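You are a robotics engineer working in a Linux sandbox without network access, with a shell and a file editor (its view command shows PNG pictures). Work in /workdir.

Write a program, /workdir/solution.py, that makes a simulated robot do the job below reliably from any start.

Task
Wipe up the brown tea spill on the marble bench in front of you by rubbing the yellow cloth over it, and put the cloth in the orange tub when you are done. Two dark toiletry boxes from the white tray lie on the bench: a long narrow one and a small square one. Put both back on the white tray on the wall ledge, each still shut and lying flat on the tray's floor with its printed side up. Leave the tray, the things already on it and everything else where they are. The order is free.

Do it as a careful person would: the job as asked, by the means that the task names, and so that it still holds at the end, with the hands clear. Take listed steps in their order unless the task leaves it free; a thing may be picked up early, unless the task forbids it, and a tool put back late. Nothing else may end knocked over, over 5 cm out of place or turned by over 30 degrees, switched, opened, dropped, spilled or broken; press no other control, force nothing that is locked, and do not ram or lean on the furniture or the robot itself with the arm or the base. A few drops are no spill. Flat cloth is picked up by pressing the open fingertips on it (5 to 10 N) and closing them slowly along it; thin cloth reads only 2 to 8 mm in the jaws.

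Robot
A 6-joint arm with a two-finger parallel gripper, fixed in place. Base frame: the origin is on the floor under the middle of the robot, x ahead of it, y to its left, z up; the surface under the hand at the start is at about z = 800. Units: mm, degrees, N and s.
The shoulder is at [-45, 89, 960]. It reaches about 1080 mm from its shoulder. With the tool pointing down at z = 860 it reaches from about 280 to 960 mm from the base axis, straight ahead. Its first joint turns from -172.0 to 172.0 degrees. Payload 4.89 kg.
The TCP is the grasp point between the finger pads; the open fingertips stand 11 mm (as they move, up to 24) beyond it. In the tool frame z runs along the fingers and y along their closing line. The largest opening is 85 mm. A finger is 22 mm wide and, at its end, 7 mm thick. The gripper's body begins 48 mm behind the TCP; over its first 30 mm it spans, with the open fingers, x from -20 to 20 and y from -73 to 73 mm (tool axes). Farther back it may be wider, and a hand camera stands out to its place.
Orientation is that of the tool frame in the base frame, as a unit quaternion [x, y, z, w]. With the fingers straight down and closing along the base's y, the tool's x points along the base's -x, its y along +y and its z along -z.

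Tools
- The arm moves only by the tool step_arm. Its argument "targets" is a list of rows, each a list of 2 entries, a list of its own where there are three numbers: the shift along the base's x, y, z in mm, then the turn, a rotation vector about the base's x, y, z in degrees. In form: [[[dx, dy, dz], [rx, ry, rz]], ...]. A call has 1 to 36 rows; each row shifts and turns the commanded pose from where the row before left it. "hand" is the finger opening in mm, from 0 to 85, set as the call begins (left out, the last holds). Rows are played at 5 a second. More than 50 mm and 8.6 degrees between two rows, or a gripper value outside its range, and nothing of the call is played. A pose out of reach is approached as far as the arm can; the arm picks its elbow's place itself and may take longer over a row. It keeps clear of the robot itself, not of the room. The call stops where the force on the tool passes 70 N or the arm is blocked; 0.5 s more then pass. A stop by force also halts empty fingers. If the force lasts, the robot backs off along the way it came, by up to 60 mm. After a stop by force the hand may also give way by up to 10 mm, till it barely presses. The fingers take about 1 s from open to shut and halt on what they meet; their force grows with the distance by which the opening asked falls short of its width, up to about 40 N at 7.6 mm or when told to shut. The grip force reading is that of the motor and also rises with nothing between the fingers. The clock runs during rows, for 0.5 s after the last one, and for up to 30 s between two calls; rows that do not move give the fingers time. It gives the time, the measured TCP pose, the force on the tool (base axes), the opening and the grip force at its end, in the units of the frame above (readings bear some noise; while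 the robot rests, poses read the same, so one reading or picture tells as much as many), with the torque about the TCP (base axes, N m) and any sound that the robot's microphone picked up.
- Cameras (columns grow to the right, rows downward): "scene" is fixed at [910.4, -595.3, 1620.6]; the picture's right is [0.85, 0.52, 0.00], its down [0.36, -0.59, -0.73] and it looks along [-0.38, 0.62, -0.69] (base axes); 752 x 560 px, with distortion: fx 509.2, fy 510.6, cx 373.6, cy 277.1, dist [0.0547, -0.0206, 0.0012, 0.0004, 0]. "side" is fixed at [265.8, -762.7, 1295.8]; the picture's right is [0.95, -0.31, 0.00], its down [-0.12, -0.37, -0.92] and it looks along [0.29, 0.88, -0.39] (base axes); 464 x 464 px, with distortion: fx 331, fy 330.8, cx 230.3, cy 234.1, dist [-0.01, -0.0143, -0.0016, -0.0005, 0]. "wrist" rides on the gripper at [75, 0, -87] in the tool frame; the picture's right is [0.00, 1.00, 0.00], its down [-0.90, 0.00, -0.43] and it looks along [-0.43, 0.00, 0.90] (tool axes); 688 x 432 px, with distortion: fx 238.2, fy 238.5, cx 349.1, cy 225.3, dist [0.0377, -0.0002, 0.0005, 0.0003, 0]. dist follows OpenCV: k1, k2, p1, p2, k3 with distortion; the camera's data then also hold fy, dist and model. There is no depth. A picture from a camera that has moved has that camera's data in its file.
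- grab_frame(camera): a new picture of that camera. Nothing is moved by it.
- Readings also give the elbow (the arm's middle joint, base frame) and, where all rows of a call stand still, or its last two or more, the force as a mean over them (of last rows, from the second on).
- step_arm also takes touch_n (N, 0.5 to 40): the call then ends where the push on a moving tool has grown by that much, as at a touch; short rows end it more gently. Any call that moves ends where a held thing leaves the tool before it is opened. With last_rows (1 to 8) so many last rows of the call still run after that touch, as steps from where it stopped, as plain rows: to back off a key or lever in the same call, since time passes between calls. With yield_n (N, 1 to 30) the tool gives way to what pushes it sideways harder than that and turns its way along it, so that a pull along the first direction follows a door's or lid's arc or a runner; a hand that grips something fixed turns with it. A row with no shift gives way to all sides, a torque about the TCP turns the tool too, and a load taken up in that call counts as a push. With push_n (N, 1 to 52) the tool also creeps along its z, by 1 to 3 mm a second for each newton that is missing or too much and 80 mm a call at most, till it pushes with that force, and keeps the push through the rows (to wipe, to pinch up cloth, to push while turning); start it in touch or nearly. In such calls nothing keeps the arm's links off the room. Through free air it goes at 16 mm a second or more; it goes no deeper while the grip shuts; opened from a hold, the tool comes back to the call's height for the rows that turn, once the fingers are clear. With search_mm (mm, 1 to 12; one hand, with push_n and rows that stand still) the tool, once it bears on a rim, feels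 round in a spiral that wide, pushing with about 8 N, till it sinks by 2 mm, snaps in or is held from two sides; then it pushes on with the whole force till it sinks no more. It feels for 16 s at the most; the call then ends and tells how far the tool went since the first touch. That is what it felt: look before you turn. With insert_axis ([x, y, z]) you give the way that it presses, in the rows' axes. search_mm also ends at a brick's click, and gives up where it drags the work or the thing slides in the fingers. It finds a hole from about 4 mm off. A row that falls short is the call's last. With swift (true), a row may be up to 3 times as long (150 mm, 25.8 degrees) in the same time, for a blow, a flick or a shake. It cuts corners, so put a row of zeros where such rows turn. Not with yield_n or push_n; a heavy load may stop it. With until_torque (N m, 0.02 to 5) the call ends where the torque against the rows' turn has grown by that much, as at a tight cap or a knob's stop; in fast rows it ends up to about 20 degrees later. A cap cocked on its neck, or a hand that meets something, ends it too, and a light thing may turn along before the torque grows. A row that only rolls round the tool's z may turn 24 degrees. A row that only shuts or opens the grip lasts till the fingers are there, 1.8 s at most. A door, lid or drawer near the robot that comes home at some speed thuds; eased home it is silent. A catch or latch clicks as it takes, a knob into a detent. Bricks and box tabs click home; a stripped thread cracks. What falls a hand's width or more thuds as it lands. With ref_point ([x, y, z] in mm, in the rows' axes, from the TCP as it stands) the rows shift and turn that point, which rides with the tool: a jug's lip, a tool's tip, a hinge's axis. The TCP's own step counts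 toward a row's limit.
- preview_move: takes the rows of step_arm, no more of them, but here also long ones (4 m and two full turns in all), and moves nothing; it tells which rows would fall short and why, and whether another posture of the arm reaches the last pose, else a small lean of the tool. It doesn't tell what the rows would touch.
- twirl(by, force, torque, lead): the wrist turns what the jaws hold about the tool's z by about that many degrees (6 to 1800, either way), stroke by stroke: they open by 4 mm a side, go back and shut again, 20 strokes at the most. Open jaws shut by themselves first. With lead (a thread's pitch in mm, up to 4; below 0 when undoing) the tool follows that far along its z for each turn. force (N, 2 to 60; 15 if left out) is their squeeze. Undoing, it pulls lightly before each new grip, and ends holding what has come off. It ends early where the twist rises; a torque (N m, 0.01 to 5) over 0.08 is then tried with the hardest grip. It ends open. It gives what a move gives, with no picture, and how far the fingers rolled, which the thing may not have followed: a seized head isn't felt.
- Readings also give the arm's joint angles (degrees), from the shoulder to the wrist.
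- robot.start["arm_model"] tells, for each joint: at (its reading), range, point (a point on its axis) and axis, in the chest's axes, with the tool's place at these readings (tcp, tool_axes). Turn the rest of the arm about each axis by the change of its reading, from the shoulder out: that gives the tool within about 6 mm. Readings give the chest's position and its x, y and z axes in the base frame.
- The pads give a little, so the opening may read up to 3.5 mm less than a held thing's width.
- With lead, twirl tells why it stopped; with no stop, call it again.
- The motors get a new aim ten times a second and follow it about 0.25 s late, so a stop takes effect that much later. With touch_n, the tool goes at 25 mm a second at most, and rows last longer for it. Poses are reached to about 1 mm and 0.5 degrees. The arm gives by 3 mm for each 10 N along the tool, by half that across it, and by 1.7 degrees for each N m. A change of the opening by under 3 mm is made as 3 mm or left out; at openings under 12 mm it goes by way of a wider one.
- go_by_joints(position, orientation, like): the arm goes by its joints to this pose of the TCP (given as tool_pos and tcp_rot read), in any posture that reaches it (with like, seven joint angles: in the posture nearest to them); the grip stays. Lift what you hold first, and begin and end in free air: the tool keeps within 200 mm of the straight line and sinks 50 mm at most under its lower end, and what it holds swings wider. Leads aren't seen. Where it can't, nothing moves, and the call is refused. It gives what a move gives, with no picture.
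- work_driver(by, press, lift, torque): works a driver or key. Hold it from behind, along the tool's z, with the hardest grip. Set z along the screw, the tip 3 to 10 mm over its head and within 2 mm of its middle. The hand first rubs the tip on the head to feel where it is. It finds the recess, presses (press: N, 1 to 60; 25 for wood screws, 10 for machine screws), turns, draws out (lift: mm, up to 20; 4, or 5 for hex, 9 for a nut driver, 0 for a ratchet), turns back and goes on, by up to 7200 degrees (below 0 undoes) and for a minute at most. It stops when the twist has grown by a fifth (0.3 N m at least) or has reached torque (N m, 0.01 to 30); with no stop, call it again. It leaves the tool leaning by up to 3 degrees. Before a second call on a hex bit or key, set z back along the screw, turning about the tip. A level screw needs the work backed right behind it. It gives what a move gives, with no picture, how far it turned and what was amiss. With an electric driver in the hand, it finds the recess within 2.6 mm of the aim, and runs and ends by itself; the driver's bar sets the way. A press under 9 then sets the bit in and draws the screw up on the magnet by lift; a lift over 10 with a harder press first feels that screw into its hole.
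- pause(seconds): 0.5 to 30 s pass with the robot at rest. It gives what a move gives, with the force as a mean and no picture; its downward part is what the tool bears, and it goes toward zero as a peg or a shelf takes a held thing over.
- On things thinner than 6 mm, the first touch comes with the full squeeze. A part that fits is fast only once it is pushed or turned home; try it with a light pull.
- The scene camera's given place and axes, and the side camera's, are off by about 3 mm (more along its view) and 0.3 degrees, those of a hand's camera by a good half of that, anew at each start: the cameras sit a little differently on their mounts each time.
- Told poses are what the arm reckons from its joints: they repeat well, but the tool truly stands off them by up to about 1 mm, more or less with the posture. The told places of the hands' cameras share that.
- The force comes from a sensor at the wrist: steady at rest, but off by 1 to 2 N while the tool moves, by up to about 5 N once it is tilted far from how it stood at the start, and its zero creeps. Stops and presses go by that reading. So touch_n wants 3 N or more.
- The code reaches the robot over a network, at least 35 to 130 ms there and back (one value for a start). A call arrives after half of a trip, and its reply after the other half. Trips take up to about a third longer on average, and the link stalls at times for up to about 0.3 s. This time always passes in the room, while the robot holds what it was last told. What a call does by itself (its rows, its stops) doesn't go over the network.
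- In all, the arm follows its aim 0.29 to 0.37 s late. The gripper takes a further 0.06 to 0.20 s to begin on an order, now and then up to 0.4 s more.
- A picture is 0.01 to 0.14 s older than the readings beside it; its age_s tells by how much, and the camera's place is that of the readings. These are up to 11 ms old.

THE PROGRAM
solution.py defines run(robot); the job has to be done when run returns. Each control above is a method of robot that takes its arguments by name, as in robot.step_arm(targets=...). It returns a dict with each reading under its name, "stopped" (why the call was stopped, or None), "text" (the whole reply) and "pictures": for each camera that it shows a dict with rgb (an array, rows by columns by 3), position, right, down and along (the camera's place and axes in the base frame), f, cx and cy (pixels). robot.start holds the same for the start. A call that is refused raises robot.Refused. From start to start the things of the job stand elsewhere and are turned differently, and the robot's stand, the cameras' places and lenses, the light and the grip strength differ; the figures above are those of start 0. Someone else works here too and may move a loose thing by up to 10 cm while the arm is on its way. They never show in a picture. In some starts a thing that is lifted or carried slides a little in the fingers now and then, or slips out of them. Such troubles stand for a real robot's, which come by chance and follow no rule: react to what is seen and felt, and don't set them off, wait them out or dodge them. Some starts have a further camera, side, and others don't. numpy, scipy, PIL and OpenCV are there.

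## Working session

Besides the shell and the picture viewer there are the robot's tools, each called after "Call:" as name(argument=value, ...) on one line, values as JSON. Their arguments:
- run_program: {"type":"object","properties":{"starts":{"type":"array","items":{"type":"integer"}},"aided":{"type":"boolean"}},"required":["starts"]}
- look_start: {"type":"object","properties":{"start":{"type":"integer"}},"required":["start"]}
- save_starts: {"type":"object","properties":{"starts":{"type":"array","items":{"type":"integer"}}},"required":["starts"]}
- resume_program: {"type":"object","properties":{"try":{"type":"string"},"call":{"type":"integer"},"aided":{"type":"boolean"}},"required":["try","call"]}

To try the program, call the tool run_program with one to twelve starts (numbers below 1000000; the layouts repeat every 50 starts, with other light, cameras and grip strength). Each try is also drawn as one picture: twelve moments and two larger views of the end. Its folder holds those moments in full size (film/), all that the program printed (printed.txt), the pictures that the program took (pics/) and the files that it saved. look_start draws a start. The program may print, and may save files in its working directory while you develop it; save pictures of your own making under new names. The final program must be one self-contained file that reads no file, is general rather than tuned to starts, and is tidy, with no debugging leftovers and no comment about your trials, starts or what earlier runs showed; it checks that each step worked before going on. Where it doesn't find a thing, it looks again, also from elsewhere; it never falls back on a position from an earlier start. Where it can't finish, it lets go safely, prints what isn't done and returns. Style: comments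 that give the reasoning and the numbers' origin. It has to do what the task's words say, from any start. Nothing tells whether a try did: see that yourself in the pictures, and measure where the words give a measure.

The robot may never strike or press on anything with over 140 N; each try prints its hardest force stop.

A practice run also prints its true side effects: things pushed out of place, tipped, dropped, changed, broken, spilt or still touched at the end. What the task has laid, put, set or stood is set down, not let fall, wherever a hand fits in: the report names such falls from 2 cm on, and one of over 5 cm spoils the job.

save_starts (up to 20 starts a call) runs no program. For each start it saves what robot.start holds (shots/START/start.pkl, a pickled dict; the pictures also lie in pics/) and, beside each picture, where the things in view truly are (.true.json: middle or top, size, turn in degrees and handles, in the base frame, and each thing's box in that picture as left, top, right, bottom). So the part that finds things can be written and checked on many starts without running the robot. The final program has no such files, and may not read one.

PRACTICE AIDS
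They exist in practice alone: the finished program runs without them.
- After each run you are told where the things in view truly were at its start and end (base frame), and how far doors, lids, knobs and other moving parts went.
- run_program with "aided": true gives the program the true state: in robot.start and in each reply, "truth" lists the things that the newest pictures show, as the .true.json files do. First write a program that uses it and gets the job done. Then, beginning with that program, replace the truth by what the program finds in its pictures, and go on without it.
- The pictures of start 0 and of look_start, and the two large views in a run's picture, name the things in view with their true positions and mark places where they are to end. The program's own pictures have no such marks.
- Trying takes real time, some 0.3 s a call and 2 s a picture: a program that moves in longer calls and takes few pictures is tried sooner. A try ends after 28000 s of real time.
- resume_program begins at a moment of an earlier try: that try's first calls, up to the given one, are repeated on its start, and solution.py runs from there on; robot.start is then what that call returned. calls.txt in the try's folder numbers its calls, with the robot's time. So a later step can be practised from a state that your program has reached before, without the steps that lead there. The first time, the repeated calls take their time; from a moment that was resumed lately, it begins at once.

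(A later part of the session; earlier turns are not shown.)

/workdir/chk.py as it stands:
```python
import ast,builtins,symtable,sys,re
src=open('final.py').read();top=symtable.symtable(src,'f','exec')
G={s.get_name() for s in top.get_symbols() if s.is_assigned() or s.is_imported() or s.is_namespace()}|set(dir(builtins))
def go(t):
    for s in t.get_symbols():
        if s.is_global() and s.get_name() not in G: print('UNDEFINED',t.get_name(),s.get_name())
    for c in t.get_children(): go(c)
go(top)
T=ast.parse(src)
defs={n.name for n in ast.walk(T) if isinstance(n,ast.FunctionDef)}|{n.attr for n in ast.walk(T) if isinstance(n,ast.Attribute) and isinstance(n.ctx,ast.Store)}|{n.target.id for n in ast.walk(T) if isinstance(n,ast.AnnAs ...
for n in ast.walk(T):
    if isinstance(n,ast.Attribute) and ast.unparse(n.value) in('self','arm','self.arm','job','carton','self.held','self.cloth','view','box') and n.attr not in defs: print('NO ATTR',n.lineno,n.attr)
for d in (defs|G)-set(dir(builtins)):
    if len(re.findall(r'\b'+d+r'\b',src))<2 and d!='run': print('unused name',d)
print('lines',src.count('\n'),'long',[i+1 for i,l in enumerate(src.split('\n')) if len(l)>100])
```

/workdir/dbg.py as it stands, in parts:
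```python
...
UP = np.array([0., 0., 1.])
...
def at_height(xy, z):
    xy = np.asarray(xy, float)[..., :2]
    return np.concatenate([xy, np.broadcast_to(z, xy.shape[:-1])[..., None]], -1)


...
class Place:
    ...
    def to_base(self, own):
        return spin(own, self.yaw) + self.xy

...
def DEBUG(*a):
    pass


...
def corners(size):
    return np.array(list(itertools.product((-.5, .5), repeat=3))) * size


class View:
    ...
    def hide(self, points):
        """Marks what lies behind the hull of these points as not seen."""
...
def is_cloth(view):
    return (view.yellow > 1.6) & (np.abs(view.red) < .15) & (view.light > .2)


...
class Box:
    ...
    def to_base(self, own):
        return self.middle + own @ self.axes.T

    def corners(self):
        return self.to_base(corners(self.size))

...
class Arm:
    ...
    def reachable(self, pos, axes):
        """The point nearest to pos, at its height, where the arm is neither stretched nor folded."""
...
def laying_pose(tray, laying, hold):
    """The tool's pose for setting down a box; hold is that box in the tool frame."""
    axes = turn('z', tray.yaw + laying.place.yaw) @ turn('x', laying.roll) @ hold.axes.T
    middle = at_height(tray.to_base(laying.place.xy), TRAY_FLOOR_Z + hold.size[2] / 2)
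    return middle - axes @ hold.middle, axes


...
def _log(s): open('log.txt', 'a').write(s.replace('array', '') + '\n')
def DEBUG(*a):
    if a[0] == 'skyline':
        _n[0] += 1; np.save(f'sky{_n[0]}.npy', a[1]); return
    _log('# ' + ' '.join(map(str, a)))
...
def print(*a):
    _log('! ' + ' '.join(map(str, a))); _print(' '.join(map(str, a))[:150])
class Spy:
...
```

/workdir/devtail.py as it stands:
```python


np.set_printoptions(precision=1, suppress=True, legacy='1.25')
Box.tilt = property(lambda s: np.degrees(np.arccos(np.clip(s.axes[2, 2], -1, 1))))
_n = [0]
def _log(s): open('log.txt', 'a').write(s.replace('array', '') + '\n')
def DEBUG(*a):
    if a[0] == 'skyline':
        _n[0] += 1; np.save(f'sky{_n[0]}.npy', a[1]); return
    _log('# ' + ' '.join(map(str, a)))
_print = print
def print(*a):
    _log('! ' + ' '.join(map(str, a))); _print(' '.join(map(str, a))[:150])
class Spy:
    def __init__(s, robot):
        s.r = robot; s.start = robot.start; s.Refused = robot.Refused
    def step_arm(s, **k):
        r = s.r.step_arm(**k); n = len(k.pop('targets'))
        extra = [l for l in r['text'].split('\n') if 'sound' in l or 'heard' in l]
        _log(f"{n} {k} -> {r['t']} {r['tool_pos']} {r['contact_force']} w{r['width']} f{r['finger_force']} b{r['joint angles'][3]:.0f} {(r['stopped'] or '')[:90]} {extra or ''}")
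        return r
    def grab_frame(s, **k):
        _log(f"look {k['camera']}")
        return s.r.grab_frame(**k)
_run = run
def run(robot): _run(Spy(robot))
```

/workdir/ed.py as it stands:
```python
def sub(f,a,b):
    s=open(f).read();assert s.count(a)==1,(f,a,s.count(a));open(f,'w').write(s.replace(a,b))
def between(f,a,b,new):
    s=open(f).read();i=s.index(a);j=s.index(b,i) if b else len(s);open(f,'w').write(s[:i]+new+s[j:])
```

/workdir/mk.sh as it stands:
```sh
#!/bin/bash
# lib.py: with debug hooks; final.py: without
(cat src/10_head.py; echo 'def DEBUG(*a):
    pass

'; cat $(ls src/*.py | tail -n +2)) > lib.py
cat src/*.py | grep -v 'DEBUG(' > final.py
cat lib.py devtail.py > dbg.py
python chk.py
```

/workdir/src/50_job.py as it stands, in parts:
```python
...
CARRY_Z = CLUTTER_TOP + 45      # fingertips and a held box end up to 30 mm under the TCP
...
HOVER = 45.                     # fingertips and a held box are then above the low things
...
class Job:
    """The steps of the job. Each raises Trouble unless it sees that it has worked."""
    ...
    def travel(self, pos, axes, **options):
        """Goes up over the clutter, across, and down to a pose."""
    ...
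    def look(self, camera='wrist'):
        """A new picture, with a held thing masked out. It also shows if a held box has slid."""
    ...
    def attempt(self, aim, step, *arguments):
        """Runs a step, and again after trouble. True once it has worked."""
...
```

```bash
cd /workdir && python - <<'E'
from ed import *
J='src/50_job.py'
between(J,"    def look(self, camera","    def look_down",'''    def look(self, camera='wrist'):
        """A new picture, in which a held thing is masked out."""
        view = self.arm.look(camera)
        if self.held is self.cloth:
            view.usable[ndimage.binary_dilation(is_cloth(view), iterations=5)] = 0
        elif self.held:
            view.hide(self.arm.pos + self.hold.to_base(corners(self.hold.size + 4)) @ self.arm.axes.T)
        return view

''')
between(J,"        pos, axes = laying_pose(self.tray, laying, self.hold)\n        self.travel(self.arm.reachable","        DEBUG('approach'","""        pos, axes = laying_pose(self.tray, laying, self.hold)
        views = []
        for stop in (self.arm.reachable(at_height(pos, CARRY_Z), axes), pos + HOVER * UP):
            self.travel(stop, axes)
            views.append(self.look())
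""")
E
./mk.sh; cat > stress.py <<'E'


# ---- practice harness: lets go of the load once on the way
class Dropper(Spy):
    job = None; when = {}
    def step_arm(s, **k):
        j = s.job; test = s.when.get(j.held.name) if j and j.held else None
        if test and set(k) == {'targets'}:
            P = j.arm.pos + np.cumsum([t[0] for t in k['targets']], 0)
            hit = [i for i, p in enumerate(P) if test[0](p, j)]
            if hit:
                test.pop(0); i = hit[0]
                if i: Spy.step_arm(s, targets=k['targets'][:i])
                Spy.step_arm(s, targets=k['targets'][i:i + 3], hand=85. if j.held is j.cloth else j.arm.opening + 6)
                r = dict(Spy.step_arm(s, targets=[[[0, 0, 0], [0, 0, 0]]] * 3, hand=j.held.grip))
                _log(f'! DROP {j.held.name} {P[i].round()}'); r['stopped'] = 'left the tool'
                return r
        return Spy.step_arm(s, **k)
def run(robot):
    rng = np.random.default_rng(int(abs(sum(robot.start['tool_pos'])) * 10) + SEED)
    d = Dropper(robot); d.job = job = Job(d)
    def pick():
        kind = rng.choice(KINDS)
        if kind == 0: z = rng.uniform(860, 990); return lambda p, j: p[2] > z
        if kind == 1: x = rng.uniform(430, 560); return lambda p, j: p[0] > x and p[2] > 990
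        z = rng.uniform(890, 990); return lambda p, j: p[0] > 860 and p[2] < z
    d.when = {c.name: [pick()] for c in job.cartons}
    print([job.attempt(c.name, job.return_box, c) for c in job.cartons + job.cartons[:1]])
E
(cat dbg.py stress.py; echo 'SEED=0;KINDS=[0,1,2]') > solution.py; python -c "import solution"
```

```text
lines 1248 long [324, 396, 421, 432, 676, 691, 901, 905, 1022, 1053, 1084, 1136, 1212]
```

Call:
run_program(starts=[50,52,59,62])

```text
start 50: the program ran to its end; ended at 233 s after 139 calls; force stops 0; side effects: none; picture: runs/011_start50/film.png
truly, at the start (base frame, mm): microfibre cloth middle [325.0, 452.0, 811.0], its own corners [[240.0, 482.0, 803.0], [247.0, 465.0, 806.0], [234.0, 453.0, 804.0], [242.0, 478.0, 821.0]], 30% lying open; cleaning tub middle [643.0, 491.0, 841.0], turned -47.0 degrees; soap box middle [520.0, -110.0, 808.0], turned -90.0 degrees; amenity tray middle [936.0, 13.0, 808.0], turned 0.0 degrees; dental kit box middle [380.0, -150.0, 810.0], turned -90.0 degrees; nail brush middle [545.0, 130.0, 817.0], turned -96.0 degrees; basin plug middle [540.0, 215.0, 813.0], turned -90.0 degrees; sponge middle [630.0, 145.0, 816.0]; toilet cloth middle [523.0, 309.0, 812.0], its own corners [[476.0, 367.0, 803.0], [471.0, 357.0, 808.0], [455.0, 349.0, 810.0], [474.0, 366.0, 820.0]], 28% lying open; glass cloth middle [595.0, 3.0, 811.0], its own corners [[534.0, 64.0, 803.0], [530.0, 54.0, 808.0], [516.0, 45.0, 811.0], [537.0, 65.0, 818.0]], 28% lying open; soap box flap middle [520.0, -83.0, 808.0], turned to 0.0 degrees (shut 0.0, open 88.0); dental kit box flap middle [380.0, -54.0, 810.0], turned to 0.0 degrees (shut 0.0, open 88.0)
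truly, at the end (base frame, mm): microfibre cloth middle [325.0, 452.0, 811.0], its own corners [[240.0, 482.0, 803.0], [247.0, 465.0, 806.0], [234.0, 453.0, 804.0], [242.0, 478.0, 821.0]], 30% lying open; cleaning tub middle [643.0, 491.0, 841.0], turned -47.0 degrees; soap box middle [984.0, 40.0, 811.0], turned -8.0 degrees; amenity tray middle [936.0, 13.0, 808.0], turned 0.0 degrees; dental kit box middle [926.0, -20.0, 813.0], turned -8.0 degrees; dental kit box flap middle [831.0, -7.0, 813.0], turned to 0.0 degrees (shut 0.0, open 88.0); shampoo miniature middle [821.0, 58.0, 813.0], turned 0.0 degrees; shower cap box flap middle [889.0, 66.0, 811.0], turned to 0.0 degrees (shut 0.0, open 88.0); lid middle [821.0, 80.0, 813.0], turned 0.0 degrees; shower cap box middle [916.0, 64.0, 811.0], turned -5.0 degrees; soap box flap middle [957.0, 44.0, 811.0], turned to 0.0 degrees (shut 0.0, open 88.0); fan switch middle [1073.0, 125.0, 1313.0], turned to -9.0 degrees (shut -9.0, open 9.0); light switch middle [1073.0, 153.0, 1315.0], turned to 9.0 degrees (shut -9.0, open 9.0); sponge middle [630.0, 145.0, 816.0]; glass cloth middle [595.0, 3.0, 811.0], its own corners [[534.0, 64.0, 803.0], [530.0, 54.0, 808.0], [516.0, 45.0, 811.0], [537.0, 65.0, 818.0]], 28% lying open; lid middle [640.0, -180.0, 849.0], turned -90.0 degrees
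truly, parts that move: soap box flap turns from 0 (shut) to 88 (open) degrees: 0 at the start, 0 to 0 on the way, 0 at the end; dental kit box flap turns from 0 (shut) to 88 (open) degrees: 0 at the start, 0 to 0 on the way, 0 at the end; spray trigger turns from 0 (shut) to 20 (open) degrees: -0 at the start, -0 to -0 on the way, -0 at the end; shower cap box flap turns from 0 (shut) to 88 (open) degrees: 0 at the start, 0 to 0 on the way, 0 at the end; fan switch turns from -9 (shut) to 9 (open) degrees: -9 at the start, -9 to -9 on the way, -9 at the end; light switch turns from -9 (shut) to 9 (open) degrees: 9 at the start, 9 to 9 on the way, 9 at the end; hose stop cock turns from 0 (shut) to 90 (open) degrees: 0 at the start, 0 to 0 on the way, 0 at the end
long box: a move did not arrive (left the tool)
long box: the fingers met something beside it
square box: a move did not arrive (left the tool)
[True, True, True]

start 52: the program ran to its end; ended at 221 s after 132 calls; force stops 0; side effects: none; picture: runs/011_start52/film.png
truly, at the start (base frame, mm): microfibre cloth middle [325.0, 502.0, 811.0], its own corners [[240.0, 532.0, 803.0], [247.0, 515.0, 806.0], [234.0, 503.0, 804.0], [242.0, 528.0, 821.0]], 30% lying open; cleaning tub middle [643.0, 541.0, 841.0], turned -47.0 degrees; soap box middle [520.0, -60.0, 808.0], turned -90.0 degrees; amenity tray middle [962.0, 122.0, 808.0], turned -89.0 degrees; dental kit box middle [380.0, -100.0, 810.0], turned -90.0 degrees; lid middle [640.0, -130.0, 849.0], turned -90.0 degrees; glass cloth middle [595.0, 53.0, 811.0], its own corners [[534.0, 114.0, 803.0], [530.0, 104.0, 808.0], [516.0, 95.0, 811.0], [537.0, 115.0, 818.0]], 28% lying open; lid middle [635.0, -170.0, 849.0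], turned -90.0 degrees; bath gel miniature middle [640.0, -130.0, 827.0], turned -90.0 degrees; soap box flap middle [520.0, -33.0, 808.0], turned to 0.0 degrees (shut 0.0, open 88.0); soap wrapper middle [584.0, -119.0, 807.0], its own corners [[555.0, -94.0, 800.0], [554.0, -143.0, 800.0], [614.0, -144.0, 800.0], [615.0, -95.0, 800.0]], 70% lying open; lotion miniature middle [635.0, -170.0, 827.0], turned -90.0 degrees; tumbler middle [545.0, -180.0, 846.0], turned -90.0 degrees; nail brush middle [545.0, 180.0, 817.0], turned -96.0 degrees; sponge middle [630.0, 195.0, 816.0]; soap wrapper middle [652.0, -211.0, 807.0], its own corners [[630.0, -243.0, 800.0], [679.0, -239.0, 800.0], [673.0, -179.0, 800.0], [625.0, -183.0, 800.0]], 69% lying open
truly, at the end (base frame, mm): microfibre cloth middle [325.0, 502.0, 811.0], its own corners [[240.0, 532.0, 803.0], [247.0, 515.0, 806.0], [234.0, 503.0, 804.0], [242.0, 528.0, 821.0]], 30% lying open; cleaning tub middle [643.0, 541.0, 841.0], turned -47.0 degrees; soap box middle [990.0, 43.0, 811.0], turned 1.0 degrees; amenity tray middle [962.0, 122.0, 808.0], turned -89.0 degrees; dental kit box middle [931.0, 115.0, 813.0], turned 84.0 degrees; soap box flap middle [963.0, 43.0, 811.0], turned to 0.1 degrees (shut 0.0, open 88.0); shower cap box middle [1012.0, 144.0, 811.0], turned -94.0 degrees; shower cap box flap middle [1014.0, 171.0, 811.0], turned to 0.0 degrees (shut 0.0, open 88.0); shampoo miniature middle [1004.0, 239.0, 813.0], turned -89.0 degrees; lid middle [1026.0, 239.0, 813.0], turned -89.0 degrees; sponge middle [630.0, 195.0, 816.0]; glass cloth middle [595.0, 53.0, 811.0], its own corners [[534.0, 114.0, 803.0], [530.0, 104.0, 808.0], [516.0, 95.0, 811.0], [537.0, 115.0, 818.0]], 28% lying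 open; lid middle [640.0, -130.0, 849.0], turned -90.0 degrees; bath gel miniature middle [640.0, -130.0, 827.0], turned -90.0 degrees; nail brush middle [545.0, 180.0, 817.0], turned -96.0 degrees; lid middle [635.0, -170.0, 849.0], turned -90.0 degrees
truly, parts that move: soap box flap turns from 0 (shut) to 88 (open) degrees: 0 at the start, 0 to 0.1 on the way, 0.1 at the end; dental kit box flap turns from 0 (shut) to 88 (open) degrees: 0 at the start, 0 to 0 on the way, 0 at the end; spray trigger turns from 0 (shut) to 20 (open) degrees: -0 at the start, -0 to -0 on the way, -0 at the end; shower cap box flap turns from 0 (shut) to 88 (open) degrees: 0 at the start, 0 to 0 on the way, 0 at the end
long box: a move did not arrive (left the tool)
square box: a move did not arrive (left the tool)
[True, True, True]

start 59: the program ran to its end; ended at 323 s after 222 calls; force stops 0; side effects: soap box was dropped, not set down; soap box was let fall 10 cm into its place; dental kit box was let fall 5 cm into its place; picture: runs/011_start59/film.png
truly, at the start (base frame, mm): microfibre cloth middle [325.0, 502.0, 811.0], its own corners [[240.0, 532.0, 803.0], [247.0, 514.0, 806.0], [234.0, 503.0, 804.0], [242.0, 528.0, 821.0]], 30% lying open; cleaning tub middle [644.0, 541.0, 841.0], turned -47.0 degrees; soap box middle [520.0, -60.0, 808.0], turned -90.0 degrees; amenity tray middle [905.0, 108.0, 808.0], turned -84.0 degrees; dental kit box middle [380.0, -100.0, 810.0], turned -90.0 degrees; nail brush middle [545.0, 180.0, 817.0], turned -96.0 degrees; glass cloth middle [595.0, 53.0, 811.0], its own corners [[534.0, 114.0, 803.0], [530.0, 103.0, 808.0], [516.0, 94.0, 811.0], [537.0, 115.0, 818.0]], 28% lying open; sponge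 middle [630.0, 195.0, 816.0]; soap box flap middle [520.0, -33.0, 808.0], turned to 0.0 degrees (shut 0.0, open 88.0); basin plug middle [540.0, 265.0, 813.0], turned -90.0 degrees; dental kit box flap middle [380.0, -4.0, 810.0], turned to 0.0 degrees (shut 0.0, open 88.0); lid middle [640.0, -130.0, 849.0], turned -90.0 degrees; toilet cloth middle [523.0, 359.0, 812.0], its own corners [[476.0, 416.0, 803.0], [471.0, 407.0, 808.0], [455.0, 399.0, 810.0], [474.0, 416.0, 820.0]], 28% lying open
truly, at the end (base frame, mm): microfibre cloth middle [325.0, 502.0, 811.0], its own corners [[240.0, 532.0, 803.0], [247.0, 514.0, 806.0], [234.0, 503.0, 804.0], [242.0, 528.0, 821.0]], 30% lying open; cleaning tub middle [644.0, 541.0, 841.0], turned -47.0 degrees; soap box middle [931.0, 51.0, 811.0], turned -3.0 degrees; amenity tray middle [905.0, 108.0, 808.0], turned -84.0 degrees; dental kit box middle [883.0, 95.0, 813.0], turned 89.0 degrees; dental kit box flap middle [880.0, -1.0, 813.0], turned to 0.0 degrees (shut 0.0, open 88.0); lid middle [640.0, -130.0, 849.0], turned -90.0 degrees; soap box flap middle [904.0, 52.0, 811.0], turned to 0.0 degrees (shut 0.0, open 88.0); lid middle [635.0, -170.0, 849.0], turned -90.0 degrees; bath gel miniature middle [640.0, -130.0, 827.0], turned -90.0 degrees; lotion miniature middle [635.0, -170.0, 827.0], turned -90.0 degrees; glass cloth middle [595.0, 53.0, 811.0], its own corners [[534.0, 114.0, 803.0], [530.0, 103.0, 808.0], [516.0, 94.0, 811.0], [537.0, 115.0, 818.0]], 28% lying open; shower cap box middle [953.0, 134.0, 811.0], turned -89.0 degrees; soap wrapper middle [652.0, -211.0, 807.0], its own corners [[630.0, -243.0, 800.0], [679.0, -239.0, 800.0], [673.0, -179.0, 800.0], [625.0, -183.0, 800.0]], 69% lying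 open; soap wrapper middle [584.0, -119.0, 807.0], its own corners [[555.0, -94.0, 800.0], [554.0, -143.0, 800.0], [614.0, -144.0, 800.0], [615.0, -96.0, 800.0]], 70% lying open; shower cap box flap middle [952.0, 161.0, 811.0], turned to 0.0 degrees (shut 0.0, open 88.0)
truly, parts that move: soap box flap turns from 0 (shut) to 88 (open) degrees: 0 at the start, 0 to 0 on the way, 0 at the end; dental kit box flap turns from 0 (shut) to 88 (open) degrees: 0 at the start, 0 to 0 on the way, 0 at the end; spray trigger turns from 0 (shut) to 20 (open) degrees: -0 at the start, -0 to -0 on the way, -0 at the end; shower cap box flap turns from 0 (shut) to 88 (open) degrees: 0 at the start, 0 to 0 on the way, 0 at the end; fan switch turns from -9 (shut) to 9 (open) degrees: -9 at the start, -9 to -9 on the way, -9 at the end; light switch turns from -9 (shut) to 9 (open) degrees: 9 at the start, 9 to 9 on the way, 9 at the end; hose stop cock turns from 0 (shut) to 90 (open) degrees: 0 at the start, 0 to 0 on the way, 0 at the end
long box: a move did not arrive (left the tool)
long box: it cannot be both gripped and laid down within reach
long box: it cannot be both gripped and laid down within reach
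long box: it cannot be both gripped and laid down within reach
long box: it cannot be both gripped and laid down within reach
long box: it cannot be both gripped and laid down within reach
square box: a move did not arrive (left the tool)
square box: it cannot be both gripped and laid down within reach
square box: it cannot be both gripped and laid down within reach
square box: it cannot be both gripped and laid down within reach
square box: it cannot be both gripped and laid down within reach
square box: it cannot be both gripped and laid down within reach
long box: it cannot be both gripped and laid down within reach
long box: it cannot be both gripped and laid down within reach
long box: it cannot be both gripped and laid down within reach
long box: it cannot be both gripped and laid down within reach
long box: it cannot be both gripped and laid down within reach
long box: it cannot be both gripped and laid down within reach
[False, False, False]

start 62: the program ran to its end; ended at 229 s after 132 calls; force stops 0; side effects: soap box was dropped, not set down; dental box was dropped, not set down; picture: runs/011_start62/film.png
truly, at the start (base frame, mm): microfibre cloth middle [325.0, 452.0, 811.0], its own corners [[240.0, 482.0, 803.0], [247.0, 464.0, 806.0], [234.0, 453.0, 804.0], [242.0, 478.0, 821.0]], 30% lying open; cleaning tub middle [644.0, 491.0, 841.0], turned -47.0 degrees; soap box middle [520.0, -110.0, 808.0], turned -90.0 degrees; amenity tray middle [946.0, -38.0, 808.0], turned 161.0 degrees; dental kit box middle [380.0, -150.0, 810.0], turned -90.0 degrees; lid middle [640.0, -180.0, 849.0], turned -90.0 degrees; lid middle [635.0, -220.0, 849.0], turned -90.0 degrees; tumbler middle [545.0, -230.0, 846.0], turned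 -90.0 degrees; bath gel miniature middle [640.0, -180.0, 827.0], turned -90.0 degrees; soap wrapper middle [584.0, -169.0, 807.0], its own corners [[555.0, -144.0, 800.0], [554.0, -193.0, 800.0], [614.0, -194.0, 800.0], [615.0, -146.0, 800.0]], 70% lying open; lotion miniature middle [635.0, -220.0, 827.0], turned -90.0 degrees; glass cloth middle [595.0, 3.0, 811.0], its own corners [[534.0, 64.0, 803.0], [530.0, 53.0, 808.0], [516.0, 44.0, 811.0], [537.0, 65.0, 818.0]], 28% lying open; measuring jug middle [576.0, -330.0, 873.0], turned 180.0 degrees; soap wrapper middle [652.0, -261.0, 807.0], its own corners [[630.0, -293.0, 800.0], [679.0, -289.0, 800.0], [673.0, -229.0, 800.0], [625.0, -233.0, 800.0]], 69% lying open; nail brush middle [545.0, 130.0, 817.0], turned -96.0 degrees; sponge middle [630.0, 145.0, 816.0]
truly, at the end (base frame, mm): microfibre cloth middle [325.0, 452.0, 811.0], its own corners [[240.0, 482.0, 803.0], [247.0, 464.0, 806.0], [234.0, 453.0, 804.0], [242.0, 478.0, 821.0]], 30% lying open; cleaning tub middle [644.0, 491.0, 841.0], turned -47.0 degrees; soap box middle [878.0, -50.0, 811.0], turned 71.0 degrees; amenity tray middle [946.0, -38.0, 808.0], turned 161.0 degrees; dental kit box middle [938.0, -6.0, 813.0], turned -19.0 degrees; soap box flap middle [869.0, -75.0, 811.0], turned to 0.1 degrees (shut 0.0, open 88.0); dental kit box flap middle [848.0, 25.0, 813.0], turned to 0.0 degrees (shut 0.0, open 88.0); shower cap box middle [949.0, -93.0, 811.0], turned 156.0 degrees; shower cap box flap middle [973.0, -104.0, 811.0], turned to 0.0 degrees (shut 0.0, open 88.0); shampoo miniature middle [1040.0, -118.0, 813.0], turned 161.0 degrees; lid middle [1033.0, -139.0, 813.0], turned 161.0 degrees; lid middle [640.0, -180.0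, 849.0], turned -90.0 degrees; fan switch middle [1073.0, 125.0, 1313.0], turned to -9.0 degrees (shut -9.0, open 9.0); bath gel miniature middle [640.0, -180.0, 827.0], turned -90.0 degrees; lid middle [635.0, -220.0, 849.0], turned -90.0 degrees; light switch middle [1073.0, 153.0, 1315.0], turned to 9.0 degrees (shut -9.0, open 9.0)
truly, parts that move: dental kit box flap turns from 0 (shut) to 88 (open) degrees: 0 at the start, 0 to 0 on the way, 0 at the end; soap box flap turns from 0 (shut) to 88 (open) degrees: 0 at the start, 0 to 0.1 on the way, 0.1 at the end; spray trigger turns from 0 (shut) to 20 (open) degrees: -0 at the start, -0 to -0 on the way, -0 at the end; shower cap box flap turns from 0 (shut) to 88 (open) degrees: 0 at the start, 0 to 0 on the way, 0 at the end; fan switch turns from -9 (shut) to 9 (open) degrees: -9 at the start, -9 to -9 on the way, -9 at the end; light switch turns from -9 (shut) to 9 (open) degrees: 9 at the start, 9 to 9 on the way, 9 at the end
long box: a move did not arrive (left the tool)
square box: a move did not arrive (left the tool)
[True, True, True]
```

```bash
cd /workdir && grep -h DROP runs/011_*/log.txt
```

```text
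! DROP long box [ 492. -123.  995.]
! DROP square box [ 522. -106.  868.]
! DROP long box [ 380. -100.  920.]
! DROP square box [519. -58. 919.]
! DROP long box [882.  94. 873.]
! DROP square box [925.  51. 911.]
! DROP long box [ 456. -129.  995.]
! DROP square box [ 536. -109.  995.]
```

```bash
cd /workdir && ls && cat mk.sh && wc -l src/* && cat src/50_job.py
```

```text
aided_main.py
base.py
chk.py
dbg.py
dev.py
devtail.py
ed.py
final.py
lib.py
mk.sh
mont.py
pics
rep.sh
runs
shots
sky.py
solution.py
src
start0
stress.py
tcarve.py
tfind.py
thover.py
tmoved.py
tplan.py
tspill.py
v
#!/bin/bash
# lib.py: with debug hooks; final.py: without
(cat src/10_head.py; echo 'def DEBUG(*a):
    pass

'; cat $(ls src/*.py | tail -n +2)) > lib.py
cat src/*.py | grep -v 'DEBUG(' > final.py
cat lib.py devtail.py > dbg.py
python chk.py
   92 src/10_head.py
  117 src/20_view.py
  331 src/25_find.py
  162 src/30_arm.py
  137 src/40_plan.py
  423 src/50_job.py
 1262 total
# ------------------------------------------------------------------------------- the job

CLUTTER_TOP = BENCH_Z + 150     # the measuring jug, 145 mm, is the tallest thing on the bench
BOTTLE_TOP = BENCH_Z + 255      # the spray bottle that stands in the tub
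SURVEY_Z = BENCH_Z + 330        # the hand clears the bottle, and its camera sees across the bench
CARRY_Z = CLUTTER_TOP + 45      # fingertips and a held box end up to 30 mm under the TCP
CLOTH_HANG = 105.               # how far the gathered cloth hangs under the TCP
HOVER = 45.                     # fingertips and a held box are then above the low things
TRIES = 6                       # a slip and a moved thing may use up two each


@dataclass
class Item:
    """Something to be picked up, and what is known of it."""
    name: str
    grip: float                 # the opening to ask for
    size: np.ndarray = None
    last_seen: np.ndarray = None
    laid: Place = None          # where it was set down, in the tray's frame


class Job:
    """The steps of the job. Each raises Trouble unless it sees that it has worked."""

    def __init__(self, robot):
        self.arm = Arm(robot)
        self.troubles = (Trouble, robot.Refused)
        self.cloth = Item('yellow cloth', 0.)
        # About 5 mm under their widths gives some 15 N; the full grip would crush the card.
        self.cartons = [Item('long box', 24., LONG_BOX), Item('square box', 48., SQUARE_BOX)]
        self.views = []                       # the newest survey
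        self.tub = self.bottle = self.spill = None
        self.tray, self.tray_lost = None, True
        self.tray_views = None                # close views, while they are up to date
        self.tray_things = None               # distance from what lay on the tray to begin with
        self.held = self.taken_from = None    # an Item, and the tool's pose when it was gripped
        self.hold = None                      # a held box, in the tool frame

    # ---- getting about

    def travel(self, pos, axes, **options):
        """Goes up over the clutter, across, and down to a pose."""
        arm = self.arm
        level = CARRY_Z + (CLOTH_HANG - 30 if self.held is self.cloth else 0)
        way = np.linspace(arm.pos, pos, 30)[:, :2]
        if self.tub is None or (self.bottle is not None      # 190: both their radii, and a margin
                                and np.linalg.norm(way - self.bottle, axis=1).min() < 190):
            level += BOTTLE_TOP - CLUTTER_TOP
        if arm.pos[2] < level - 5:
            arm.go(arm.reachable(at_height(arm.pos, level), arm.axes), step=30)
        if pos[2] < level - 5:
            over = arm.reachable(at_height(pos, level), axes)
            if np.linalg.norm(over - arm.pos) > 5 or np.abs(axes - arm.axes).max() > .03:
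                arm.go(over, axes, **options)
            arm.go(pos, axes, step=25, **options)
        else:
            arm.go(pos, axes, **options)

    def look(self, camera='wrist'):
        """A new picture, in which a held thing is masked out."""
        view = self.arm.look(camera)
        if self.held is self.cloth:
            view.usable[ndimage.binary_dilation(is_cloth(view), iterations=5)] = 0
        elif self.held:
            view.hide(self.arm.pos + self.hold.to_base(corners(self.hold.size + 4)) @ self.arm.axes.T)
        return view

    def look_down(self, xy, z, heading=0., lean=-10.):
        """A picture from above xy, or as near as the arm gets. This lean keeps the fingers aside."""
        axes = attitude(heading, lean)
        pos = at_height(np.asarray(xy)[:2] - (axes @ CAMERA)[:2], z)
        self.travel(self.arm.reachable(pos, axes), axes, **({} if self.held else {'hand': 85}))
        return self.look()

    def survey(self, wide=False):
        """Looks over the bench from several places; wide takes others, over the ledge too."""
        stations = [(400, -220), (400, 120), (400, 460)]
        if wide:
            stations = [(330, -330), (330, 0), (330, 300), (330, 600),
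                        (620, 380), (760, 130), (620, -50), (760, -230)]
        if self.arm.pos[1] > 120:
            stations.reverse()
        self.views = [self.look('scene')] + [self.look_down(xy, SURVEY_Z) for xy in stations]
        self.views.append(self.look('scene'))          # the arm hides other things by now
        self.tub, self.bottle = find_tub(self.views) or (None, None)

    def search(self, name, find):
        """What find sees in the survey; failing that in a new one, then in one from elsewhere."""
        for wide in (None, False, True):
            if wide is not None:
                self.survey(wide)
            found = find(self.views) if self.views else None
            if found is not None:
                return found
        raise Missing(f'the {name} is nowhere to be seen')

    def lower_to_touch(self, pos, axes=None, step=3.):
        """Sinks towards pos; True if something was met on the way."""
        return not self.arm.move(pos, axes, step=step, touch_n=4)

    def still_holding(self):
        """Empty jaws reach the opening asked for, and do not squeeze."""
        return self.arm.opening > self.held.grip + 1.2 and self.arm.squeeze > 4

    def let_go(self):
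        """Opens the jaws and lifts them clear."""
        self.arm.stay(4, hand=85 if self.held is self.cloth else self.held.size[1] + RELEASE_GAP)
        self.held.last_seen, self.held = self.arm.pos[:2], None
        self.arm.move(self.arm.pos + HOVER * UP, step=12)

    def free_hand(self):
        """After trouble: sets down what is held where it came from, and lifts the hand."""
        arm = self.arm
        arm.stay(2)
        if self.held and not self.still_holding():
            self.held.last_seen, self.held = arm.pos[:2], None
        if arm.pos[2] < BENCH_Z + 80:
            arm.move(arm.pos + HOVER * UP, step=15)
        if self.held:
            pos, axes = self.taken_from
            self.travel(pos + HOVER * UP, axes)
            self.lower_to_touch(pos - 5 * UP, axes)
            self.let_go()

    # ---- the cloth

    def take_cloth(self):
        """Pinches the cloth up by its middle."""
        arm = self.arm
        if self.cloth.last_seen is None:
            self.cloth.last_seen = self.search(self.cloth.name, find_cloth)[0].xy
        found = find_cloth([self.look_down(self.cloth.last_seen, SURVEY_Z - 30)])
        if found is None:
            self.cloth.last_seen, self.views = None, []
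            raise Trouble('the cloth is not where it was last seen')
        cloth, size = found
        self.cloth.last_seen = cloth.xy
        bearing = arm.bearing(cloth.xy)
        axes = attitude(bearing + wrap(cloth.yaw + 90 - bearing, 180))    # the jaws shut lengthwise
        above = arm.reachable(at_height(cloth.xy, BENCH_Z + 85), axes)
        opening = np.clip(size[0] - 35, 50, 85)
        self.travel(above, axes, hand=opening)
        pinched = above + at_height(outline((40, opening + 10), 10), 0) @ axes.T
        share, count = vote([self.look()], is_cloth, at_height(pinched, BENCH_Z + 15))
        if share.sum() < .7 * count.sum():
            raise Trouble('the cloth has moved')
        arm.move(at_height(above, BENCH_Z + 5), axes, touch_n=5)
        if arm.pos[2] > BENCH_Z + 60:
            raise Trouble('the fingers met something above the cloth')
        arm.stay(3, push_n=7)
        for width in np.linspace(opening, 0, 5)[1:]:       # in steps, so that they shut slowly
            arm.stay(2, push_n=7, hand=width)
        self.held, self.taken_from = self.cloth, (arm.pos, axes)
        arm.go(above + 40 * UP, axes, step=20)
        if not self.still_holding():
            raise Trouble('the cloth did not come up')

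    def rub(self, spots, crosswise):
        """Rubs over the spots in overlapping strokes along y, or along x."""
        arm, axes = self.arm, attitude()
        order = slice(None, None, -1 if crosswise else 1)
        low, high = spots.min(0)[order], spots.max(0)[order]
        # The cloth is pressed down over some 30 mm, under the fingertips.
        lanes = np.linspace(low[0], high[0], int((high[0] - low[0]) / 22) + 2)
        ends = [low[1] - 15, high[1] + 15]
        way = [arm.reachable(at_height(np.array([lane, end])[order], BENCH_Z + 35), axes)
               for i, lane in enumerate(lanes) for end in ends[::(-1) ** i]]
        if arm.pos[2] > BENCH_Z + 60:
            self.travel(at_height(way[0], BENCH_Z + 75), axes)
            if not self.lower_to_touch(at_height(way[0], BENCH_Z + 15), axes, step=10):
                raise Trouble('the bench was not felt under the cloth')
            arm.stay(3, push_n=10)
        rows = []
        for start, end in zip([arm.pos] + way, way):
            stroke = at_height(end - start, 0)
            count = int(np.linalg.norm(stroke) / 15) + 1                  # up to 75 mm/s
            rows += [(stroke / count, np.zeros(3))] * count
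        if not arm.play(rows, push_n=10) or not self.still_holding():
            raise Trouble(f'the rubbing was cut short ({arm.stopped})')

    def tea_left(self):
        """Points of the spill and its surroundings that still show tea, or were not seen."""
        middle = self.spill.mean(0)
        grid = around(middle, np.ptp(self.spill, axis=0) / 2 + 40, 2)
        # Two views, since the lamp's glare may hide a patch in one.
        views = [self.look_down(middle + (0, side), CLUTTER_TOP + 120, lean=0) for side in (-70, 70)]
        share, count = vote(views, is_tea, at_height(grid.xy, BENCH_Z))
        away = KDTree(self.spill).query(grid.xy)[0]
        left = ((share > .4) & (away < 35)) | ((count == 0) & (away < 3))
        return grid.xy[ndimage.binary_opening(left)]

    def wipe(self):
        if self.spill is None:
            self.spill = self.search('spill', find_spill)
        if not self.held:
            self.take_cloth()
        spots = self.spill
        for _ in range(3):
            for crosswise in (False, True, False):         # a single pass leaves a faint film
                self.rub(spots, crosswise)
            spots = self.tea_left()
            DEBUG('tea left', len(spots))
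            if not len(spots):
                return
        raise Trouble('some tea still shows')

    def stow_cloth(self):
        arm = self.arm
        self.tub, self.bottle = self.search('tub', find_tub)
        if not self.held:
            self.take_cloth()
        for _ in range(3):
            # The half away from the bottle; 55 mm leaves the spread cloth inside the tub's floor.
            end = 0 if self.bottle is None else -np.sign(self.tub.to_own(self.bottle)[0])
            spot = self.tub.to_base([55 * end, 0])
            bearing = arm.bearing(spot)
            axes = attitude(bearing + wrap(self.tub.yaw + 90 - bearing, 180))
            self.travel(arm.reachable(at_height(spot, BENCH_Z + TUB[2] + CLOTH_HANG + 40), axes), axes)
            found = find_tub([self.look(), self.look('scene')])
            DEBUG('tub', self.tub, self.bottle, found)
            if found and np.linalg.norm(found[0].xy - self.tub.xy) < 30:
                break
            self.views = []
            self.tub, self.bottle = self.search('tub', find_tub)
        arm.go(at_height(spot, BENCH_Z + TUB[2] + 35), axes, step=25)
        arm.move(at_height(spot, BENCH_Z + 32), axes, touch_n=3)
        if arm.pos[2] > BENCH_Z + TUB[2]:
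            raise Trouble('something is in the way in the tub')
        self.let_go()
        view = self.look_down(spot, SURVEY_Z - 30)
        grid = around(spot, 250, 4)
        cloth = vote([view], is_cloth, at_height(grid.xy, BENCH_Z + TUB[2]))[0] > .5
        inside = outside(self.tub.to_own(grid.xy[cloth]), TUB) < -8
        DEBUG('cloth in tub', inside.sum() * 16, len(inside) * 16)
        if inside.sum() * grid.cell ** 2 < 2000 or inside.mean() < .93:
            raise Trouble('the cloth does not lie inside the tub')

    # ---- the tray and the boxes

    def note_tray(self, place):
        """The tray looks the same from both ends; its frame keeps to the end it had."""
        if self.tray is not None:
            place.yaw = self.tray.yaw + wrap(place.yaw - self.tray.yaw, 180)
        self.tray = place

    def inspect_tray(self):
        """Takes close views of the tray; the first also tell what lay on it to begin with."""
        if self.tray_lost:
            self.note_tray(self.search('tray', lambda views: find_tray(views, work_area(5))))
        # From four sides, with the hand turned different ways: see calibrate_camera.
        stations = [((-90, 50), -60, 0), ((-150, 150), 0, 5), ((-150, -150), 0, 5), ((-90, -50), 60, 0)]
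        if self.arm.angles()[0] > 0:
            stations.reverse()
        views = [self.look_down(self.tray.xy + offset, CLUTTER_TOP + 130, heading, lean)
                 for offset, heading, lean in stations]
        found, error, score = find_tray(views, around(self.tray.xy, 320, 5)), np.zeros(3), 0
        if found is not None:
            if self.tray_things is None:
                error = calibrate_camera(views, found)
            for view in views:
                view.position += error @ view.axes
            found, score = fit_tray(views, found, 6)
        DEBUG('tray at', found, round(score, 2), error)
        self.tray_lost = score < .65                   # the two long sides alone give up to .6
        if self.tray_lost:
            self.views, self.tray_views = [], None
            raise Trouble('the tray does not show clearly')
        self.note_tray(found)
        self.tray_views = views
        if self.tray_things is None:
            self.arm.camera_error, self.tray_things = error, room_on_tray(views, self.tray)

    def find_box(self, views, carton, grid):
        """The carton as a Box, or None. What belongs on the tray is not taken for it."""
        def allowed(xy):
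            return self.tray_things(self.tray.to_own(xy)) > 3

        close = [view for view in views if view.position[2] < SURVEY_Z + 150]
        best, found = .5, None
        for guess in box_guesses(views, carton.size, grid, allowed, 5):
            box, shares = fit_box(close, guess, (20, 20, 5, 2, 2, 15))
            DEBUG('box', carton.name, box.middle, round(box.yaw), round(box.tilt), np.array(shares)) if min(shares) > .3 else 0
            if min(shares) > best and allowed(box.middle[None])[0] and shows_print(close, box):
                best, found = min(shares), box
        return found

    def locate(self, carton):
        """Looks at a carton from four places. Returns it and the obstacles round it."""
        if carton.last_seen is None:
            carton.last_seen = self.search(
                carton.name, lambda views: self.find_box(views, carton, work_area(3))).middle[:2]
        views = [self.look_down(carton.last_seen + offset, SURVEY_Z - 20)
                 for offset in ((20, 140), (-80, 45), (80, -45), (-20, -140))]
        box = self.find_box(views, carton, around(carton.last_seen, 300, 3))
        if box is None:
            carton.last_seen, self.views = None, []
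            raise Trouble('it is not where it was last seen')
        carton.last_seen = box.middle[:2]
        base = box.middle[2] - box.size[2] / 2
        level = TRAY_FLOOR_Z if outside(self.tray.to_own(box.middle), TRAY) < 0 else BENCH_Z
        if base < level + 5:                  # within the views' error: it lies flat on that level
            base = level
            box = Box(at_height(box.middle, level + box.size[2] / 2), turn('z', box.yaw), box.size)
        low = at_height(around(box.middle, 130, 4).xy, base + 16)
        points = np.vstack([skyline(views, box.middle)[::3], low[vote(views, is_thing, low)[0] > .9]])
        beside = outside(Place(box.middle[:2], box.yaw).to_own(points), box.size) > 12
        DEBUG('skyline', points)
        return box, points[beside & (points[:, 2] > base + 15)]

    def take_box(self, carton, box, grip):
        """Grips the carton across its width, after a last look from close by, and lifts it."""
        arm = self.arm
        pos, axes = grip_pose(box, *grip)
        self.travel(pos + HOVER * UP, axes, hand=box.size[1] + APPROACH_GAP)
        seen, shares = fit_box([self.look()], box, (10, 10, .3, .5, .5, 8))
        DEBUG('hover', seen.middle - box.middle, round(seen.yaw - box.yaw, 1), np.array(shares))
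        if min(shares) < .4 or np.linalg.norm(seen.middle - box.middle) > 8:
            raise Trouble('it has moved')
        seen.middle[2] = box.middle[2]                 # a single view does not tell heights
        pos, axes = grip_pose(seen, *grip)
        if self.lower_to_touch(pos, axes, step=5) and arm.pos[2] > pos[2] + 5:
            raise Trouble('the fingers met something beside it')
        arm.stay(4, hand=carton.grip)
        self.held, self.taken_from = carton, (arm.pos, arm.axes)
        self.hold = Box(grip_offset(box.size, grip[1]), attitude(0, grip[1]).T, box.size)
        if not self.still_holding() or abs(arm.opening - box.size[1]) > 5:
            self.let_go()
            raise Trouble('the jaws did not close on it')
        arm.go(pos + HOVER * UP, step=15)

    def plan_for(self, carton):
        waiting = [other.size for other in self.cartons if other is not carton and not other.laid]
        return plan_layings(self.arm, carton.size, self.tray,
                            room_on_tray(self.tray_views, self.tray), *waiting)

    def approach_tray(self, laying):
        """Brings the held box over its spot. False if the tray seems to have moved."""
        pos, axes = laying_pose(self.tray, laying, self.hold)
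        views = []
        for stop in (self.arm.reachable(at_height(pos, CARRY_Z), axes), pos + HOVER * UP):
            self.travel(stop, axes)
            views.append(self.look())
        DEBUG('approach', [[round(fit_tray([v], self.tray, r)[1], 2) for r in (4, 100)] for v in views])
        return all(tray_in_place(view, self.tray) for view in views)

    def lay_box(self, carton, laying, lean):
        """Sets the held box down by touch, which also takes up a downward slide in the fingers."""
        if not self.approach_tray(laying):
            self.inspect_tray()
            laying = self.plan_for(carton).get(lean)
            if laying is None:
                raise Trouble('no room for it is left within reach')
            self.approach_tray(laying)
        self.tray_views = None
        pos, axes = laying_pose(self.tray, laying, self.hold)
        touched = self.lower_to_touch(pos - 10 * UP, axes)
        DEBUG('touch', round(self.arm.pos[2] - pos[2], 1))
        if not self.still_holding():
            raise Trouble('it slipped out of the fingers')
        if not touched or self.arm.pos[2] > pos[2] + carton.size[2]:
            raise Trouble('the floor of the tray was not felt under it')
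        self.let_go()
        carton.laid = laying.place

    def lies_well(self, carton):
        """Whether the newest views show it flat on the tray's floor, printed side up."""
        if carton.laid is None:
            return False
        guess = Box(at_height(self.tray.to_base(carton.laid.xy), TRAY_FLOOR_Z + carton.size[2] / 2),
                    turn('z', self.tray.yaw + carton.laid.yaw), carton.size)
        box, shares = fit_box(self.tray_views, guess, (10, 10, 4, 3, 3, 8), (8, 5, 3))
        spare = -outside(self.tray.to_own(box.corners()), TRAY_FLOOR, 15).max()
        lifted = box.corners()[:, 2].max() - TRAY_FLOOR_Z - carton.size[2]      # 13 on the rim
        DEBUG('lies', carton.name, box.middle, box.middle - guess.middle, round(box.tilt), np.array(shares), round(spare), round(lifted))
        return min(shares) > .4 and spare > -3 and lifted < 8 and shows_print(self.tray_views, box)

    def return_box(self, carton):
        """Brings a carton to the tray, unless it already lies well there."""
        if self.tray_views is None:
            self.inspect_tray()
        if self.lies_well(carton):
            return
        carton.laid = None
        box, obstacles = self.locate(carton)
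        plans = self.plan_for(carton)
        grip = plan_grip(self.arm, box, obstacles, {lean: plan.cost for lean, plan in plans.items()})
        DEBUG('plan', grip, plans[grip[1]])
        self.take_box(carton, box, grip)
        self.tray_views = None
        self.lay_box(carton, plans[grip[1]], grip[1])
        self.inspect_tray()
        if not self.lies_well(carton):
            raise Trouble('it does not lie flat on the floor of the tray')

    # ---- the whole

    def attempt(self, aim, step, *arguments):
        """Runs a step, and again after trouble. True once it has worked."""
        for _ in range(TRIES):
            try:
                step(*arguments)
                return True
            except self.troubles as trouble:
                print(f'{aim}: {trouble}')
                hopeless = isinstance(trouble, Missing)
            try:
                self.free_hand()
            except self.troubles as trouble:
                print(f'freeing the hand: {trouble}')
            if hopeless:
                break
        return False


def run(robot):
    job = Job(robot)
    steps = [('wiping up the tea', job.wipe), ('putting the cloth in the tub', job.stow_cloth)]
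    # The first box comes up once more, to see that laying the second has left it in place.
    steps += [(f'laying the {carton.name} on the tray', job.return_box, carton)
              for carton in job.cartons + job.cartons[:1]]
    done = {aim: job.attempt(aim, *step) for aim, *step in steps}
    undone = [aim for aim, worked in done.items() if not worked]
    print('Not done: ' + '; '.join(undone) if undone else 'All done.')
```

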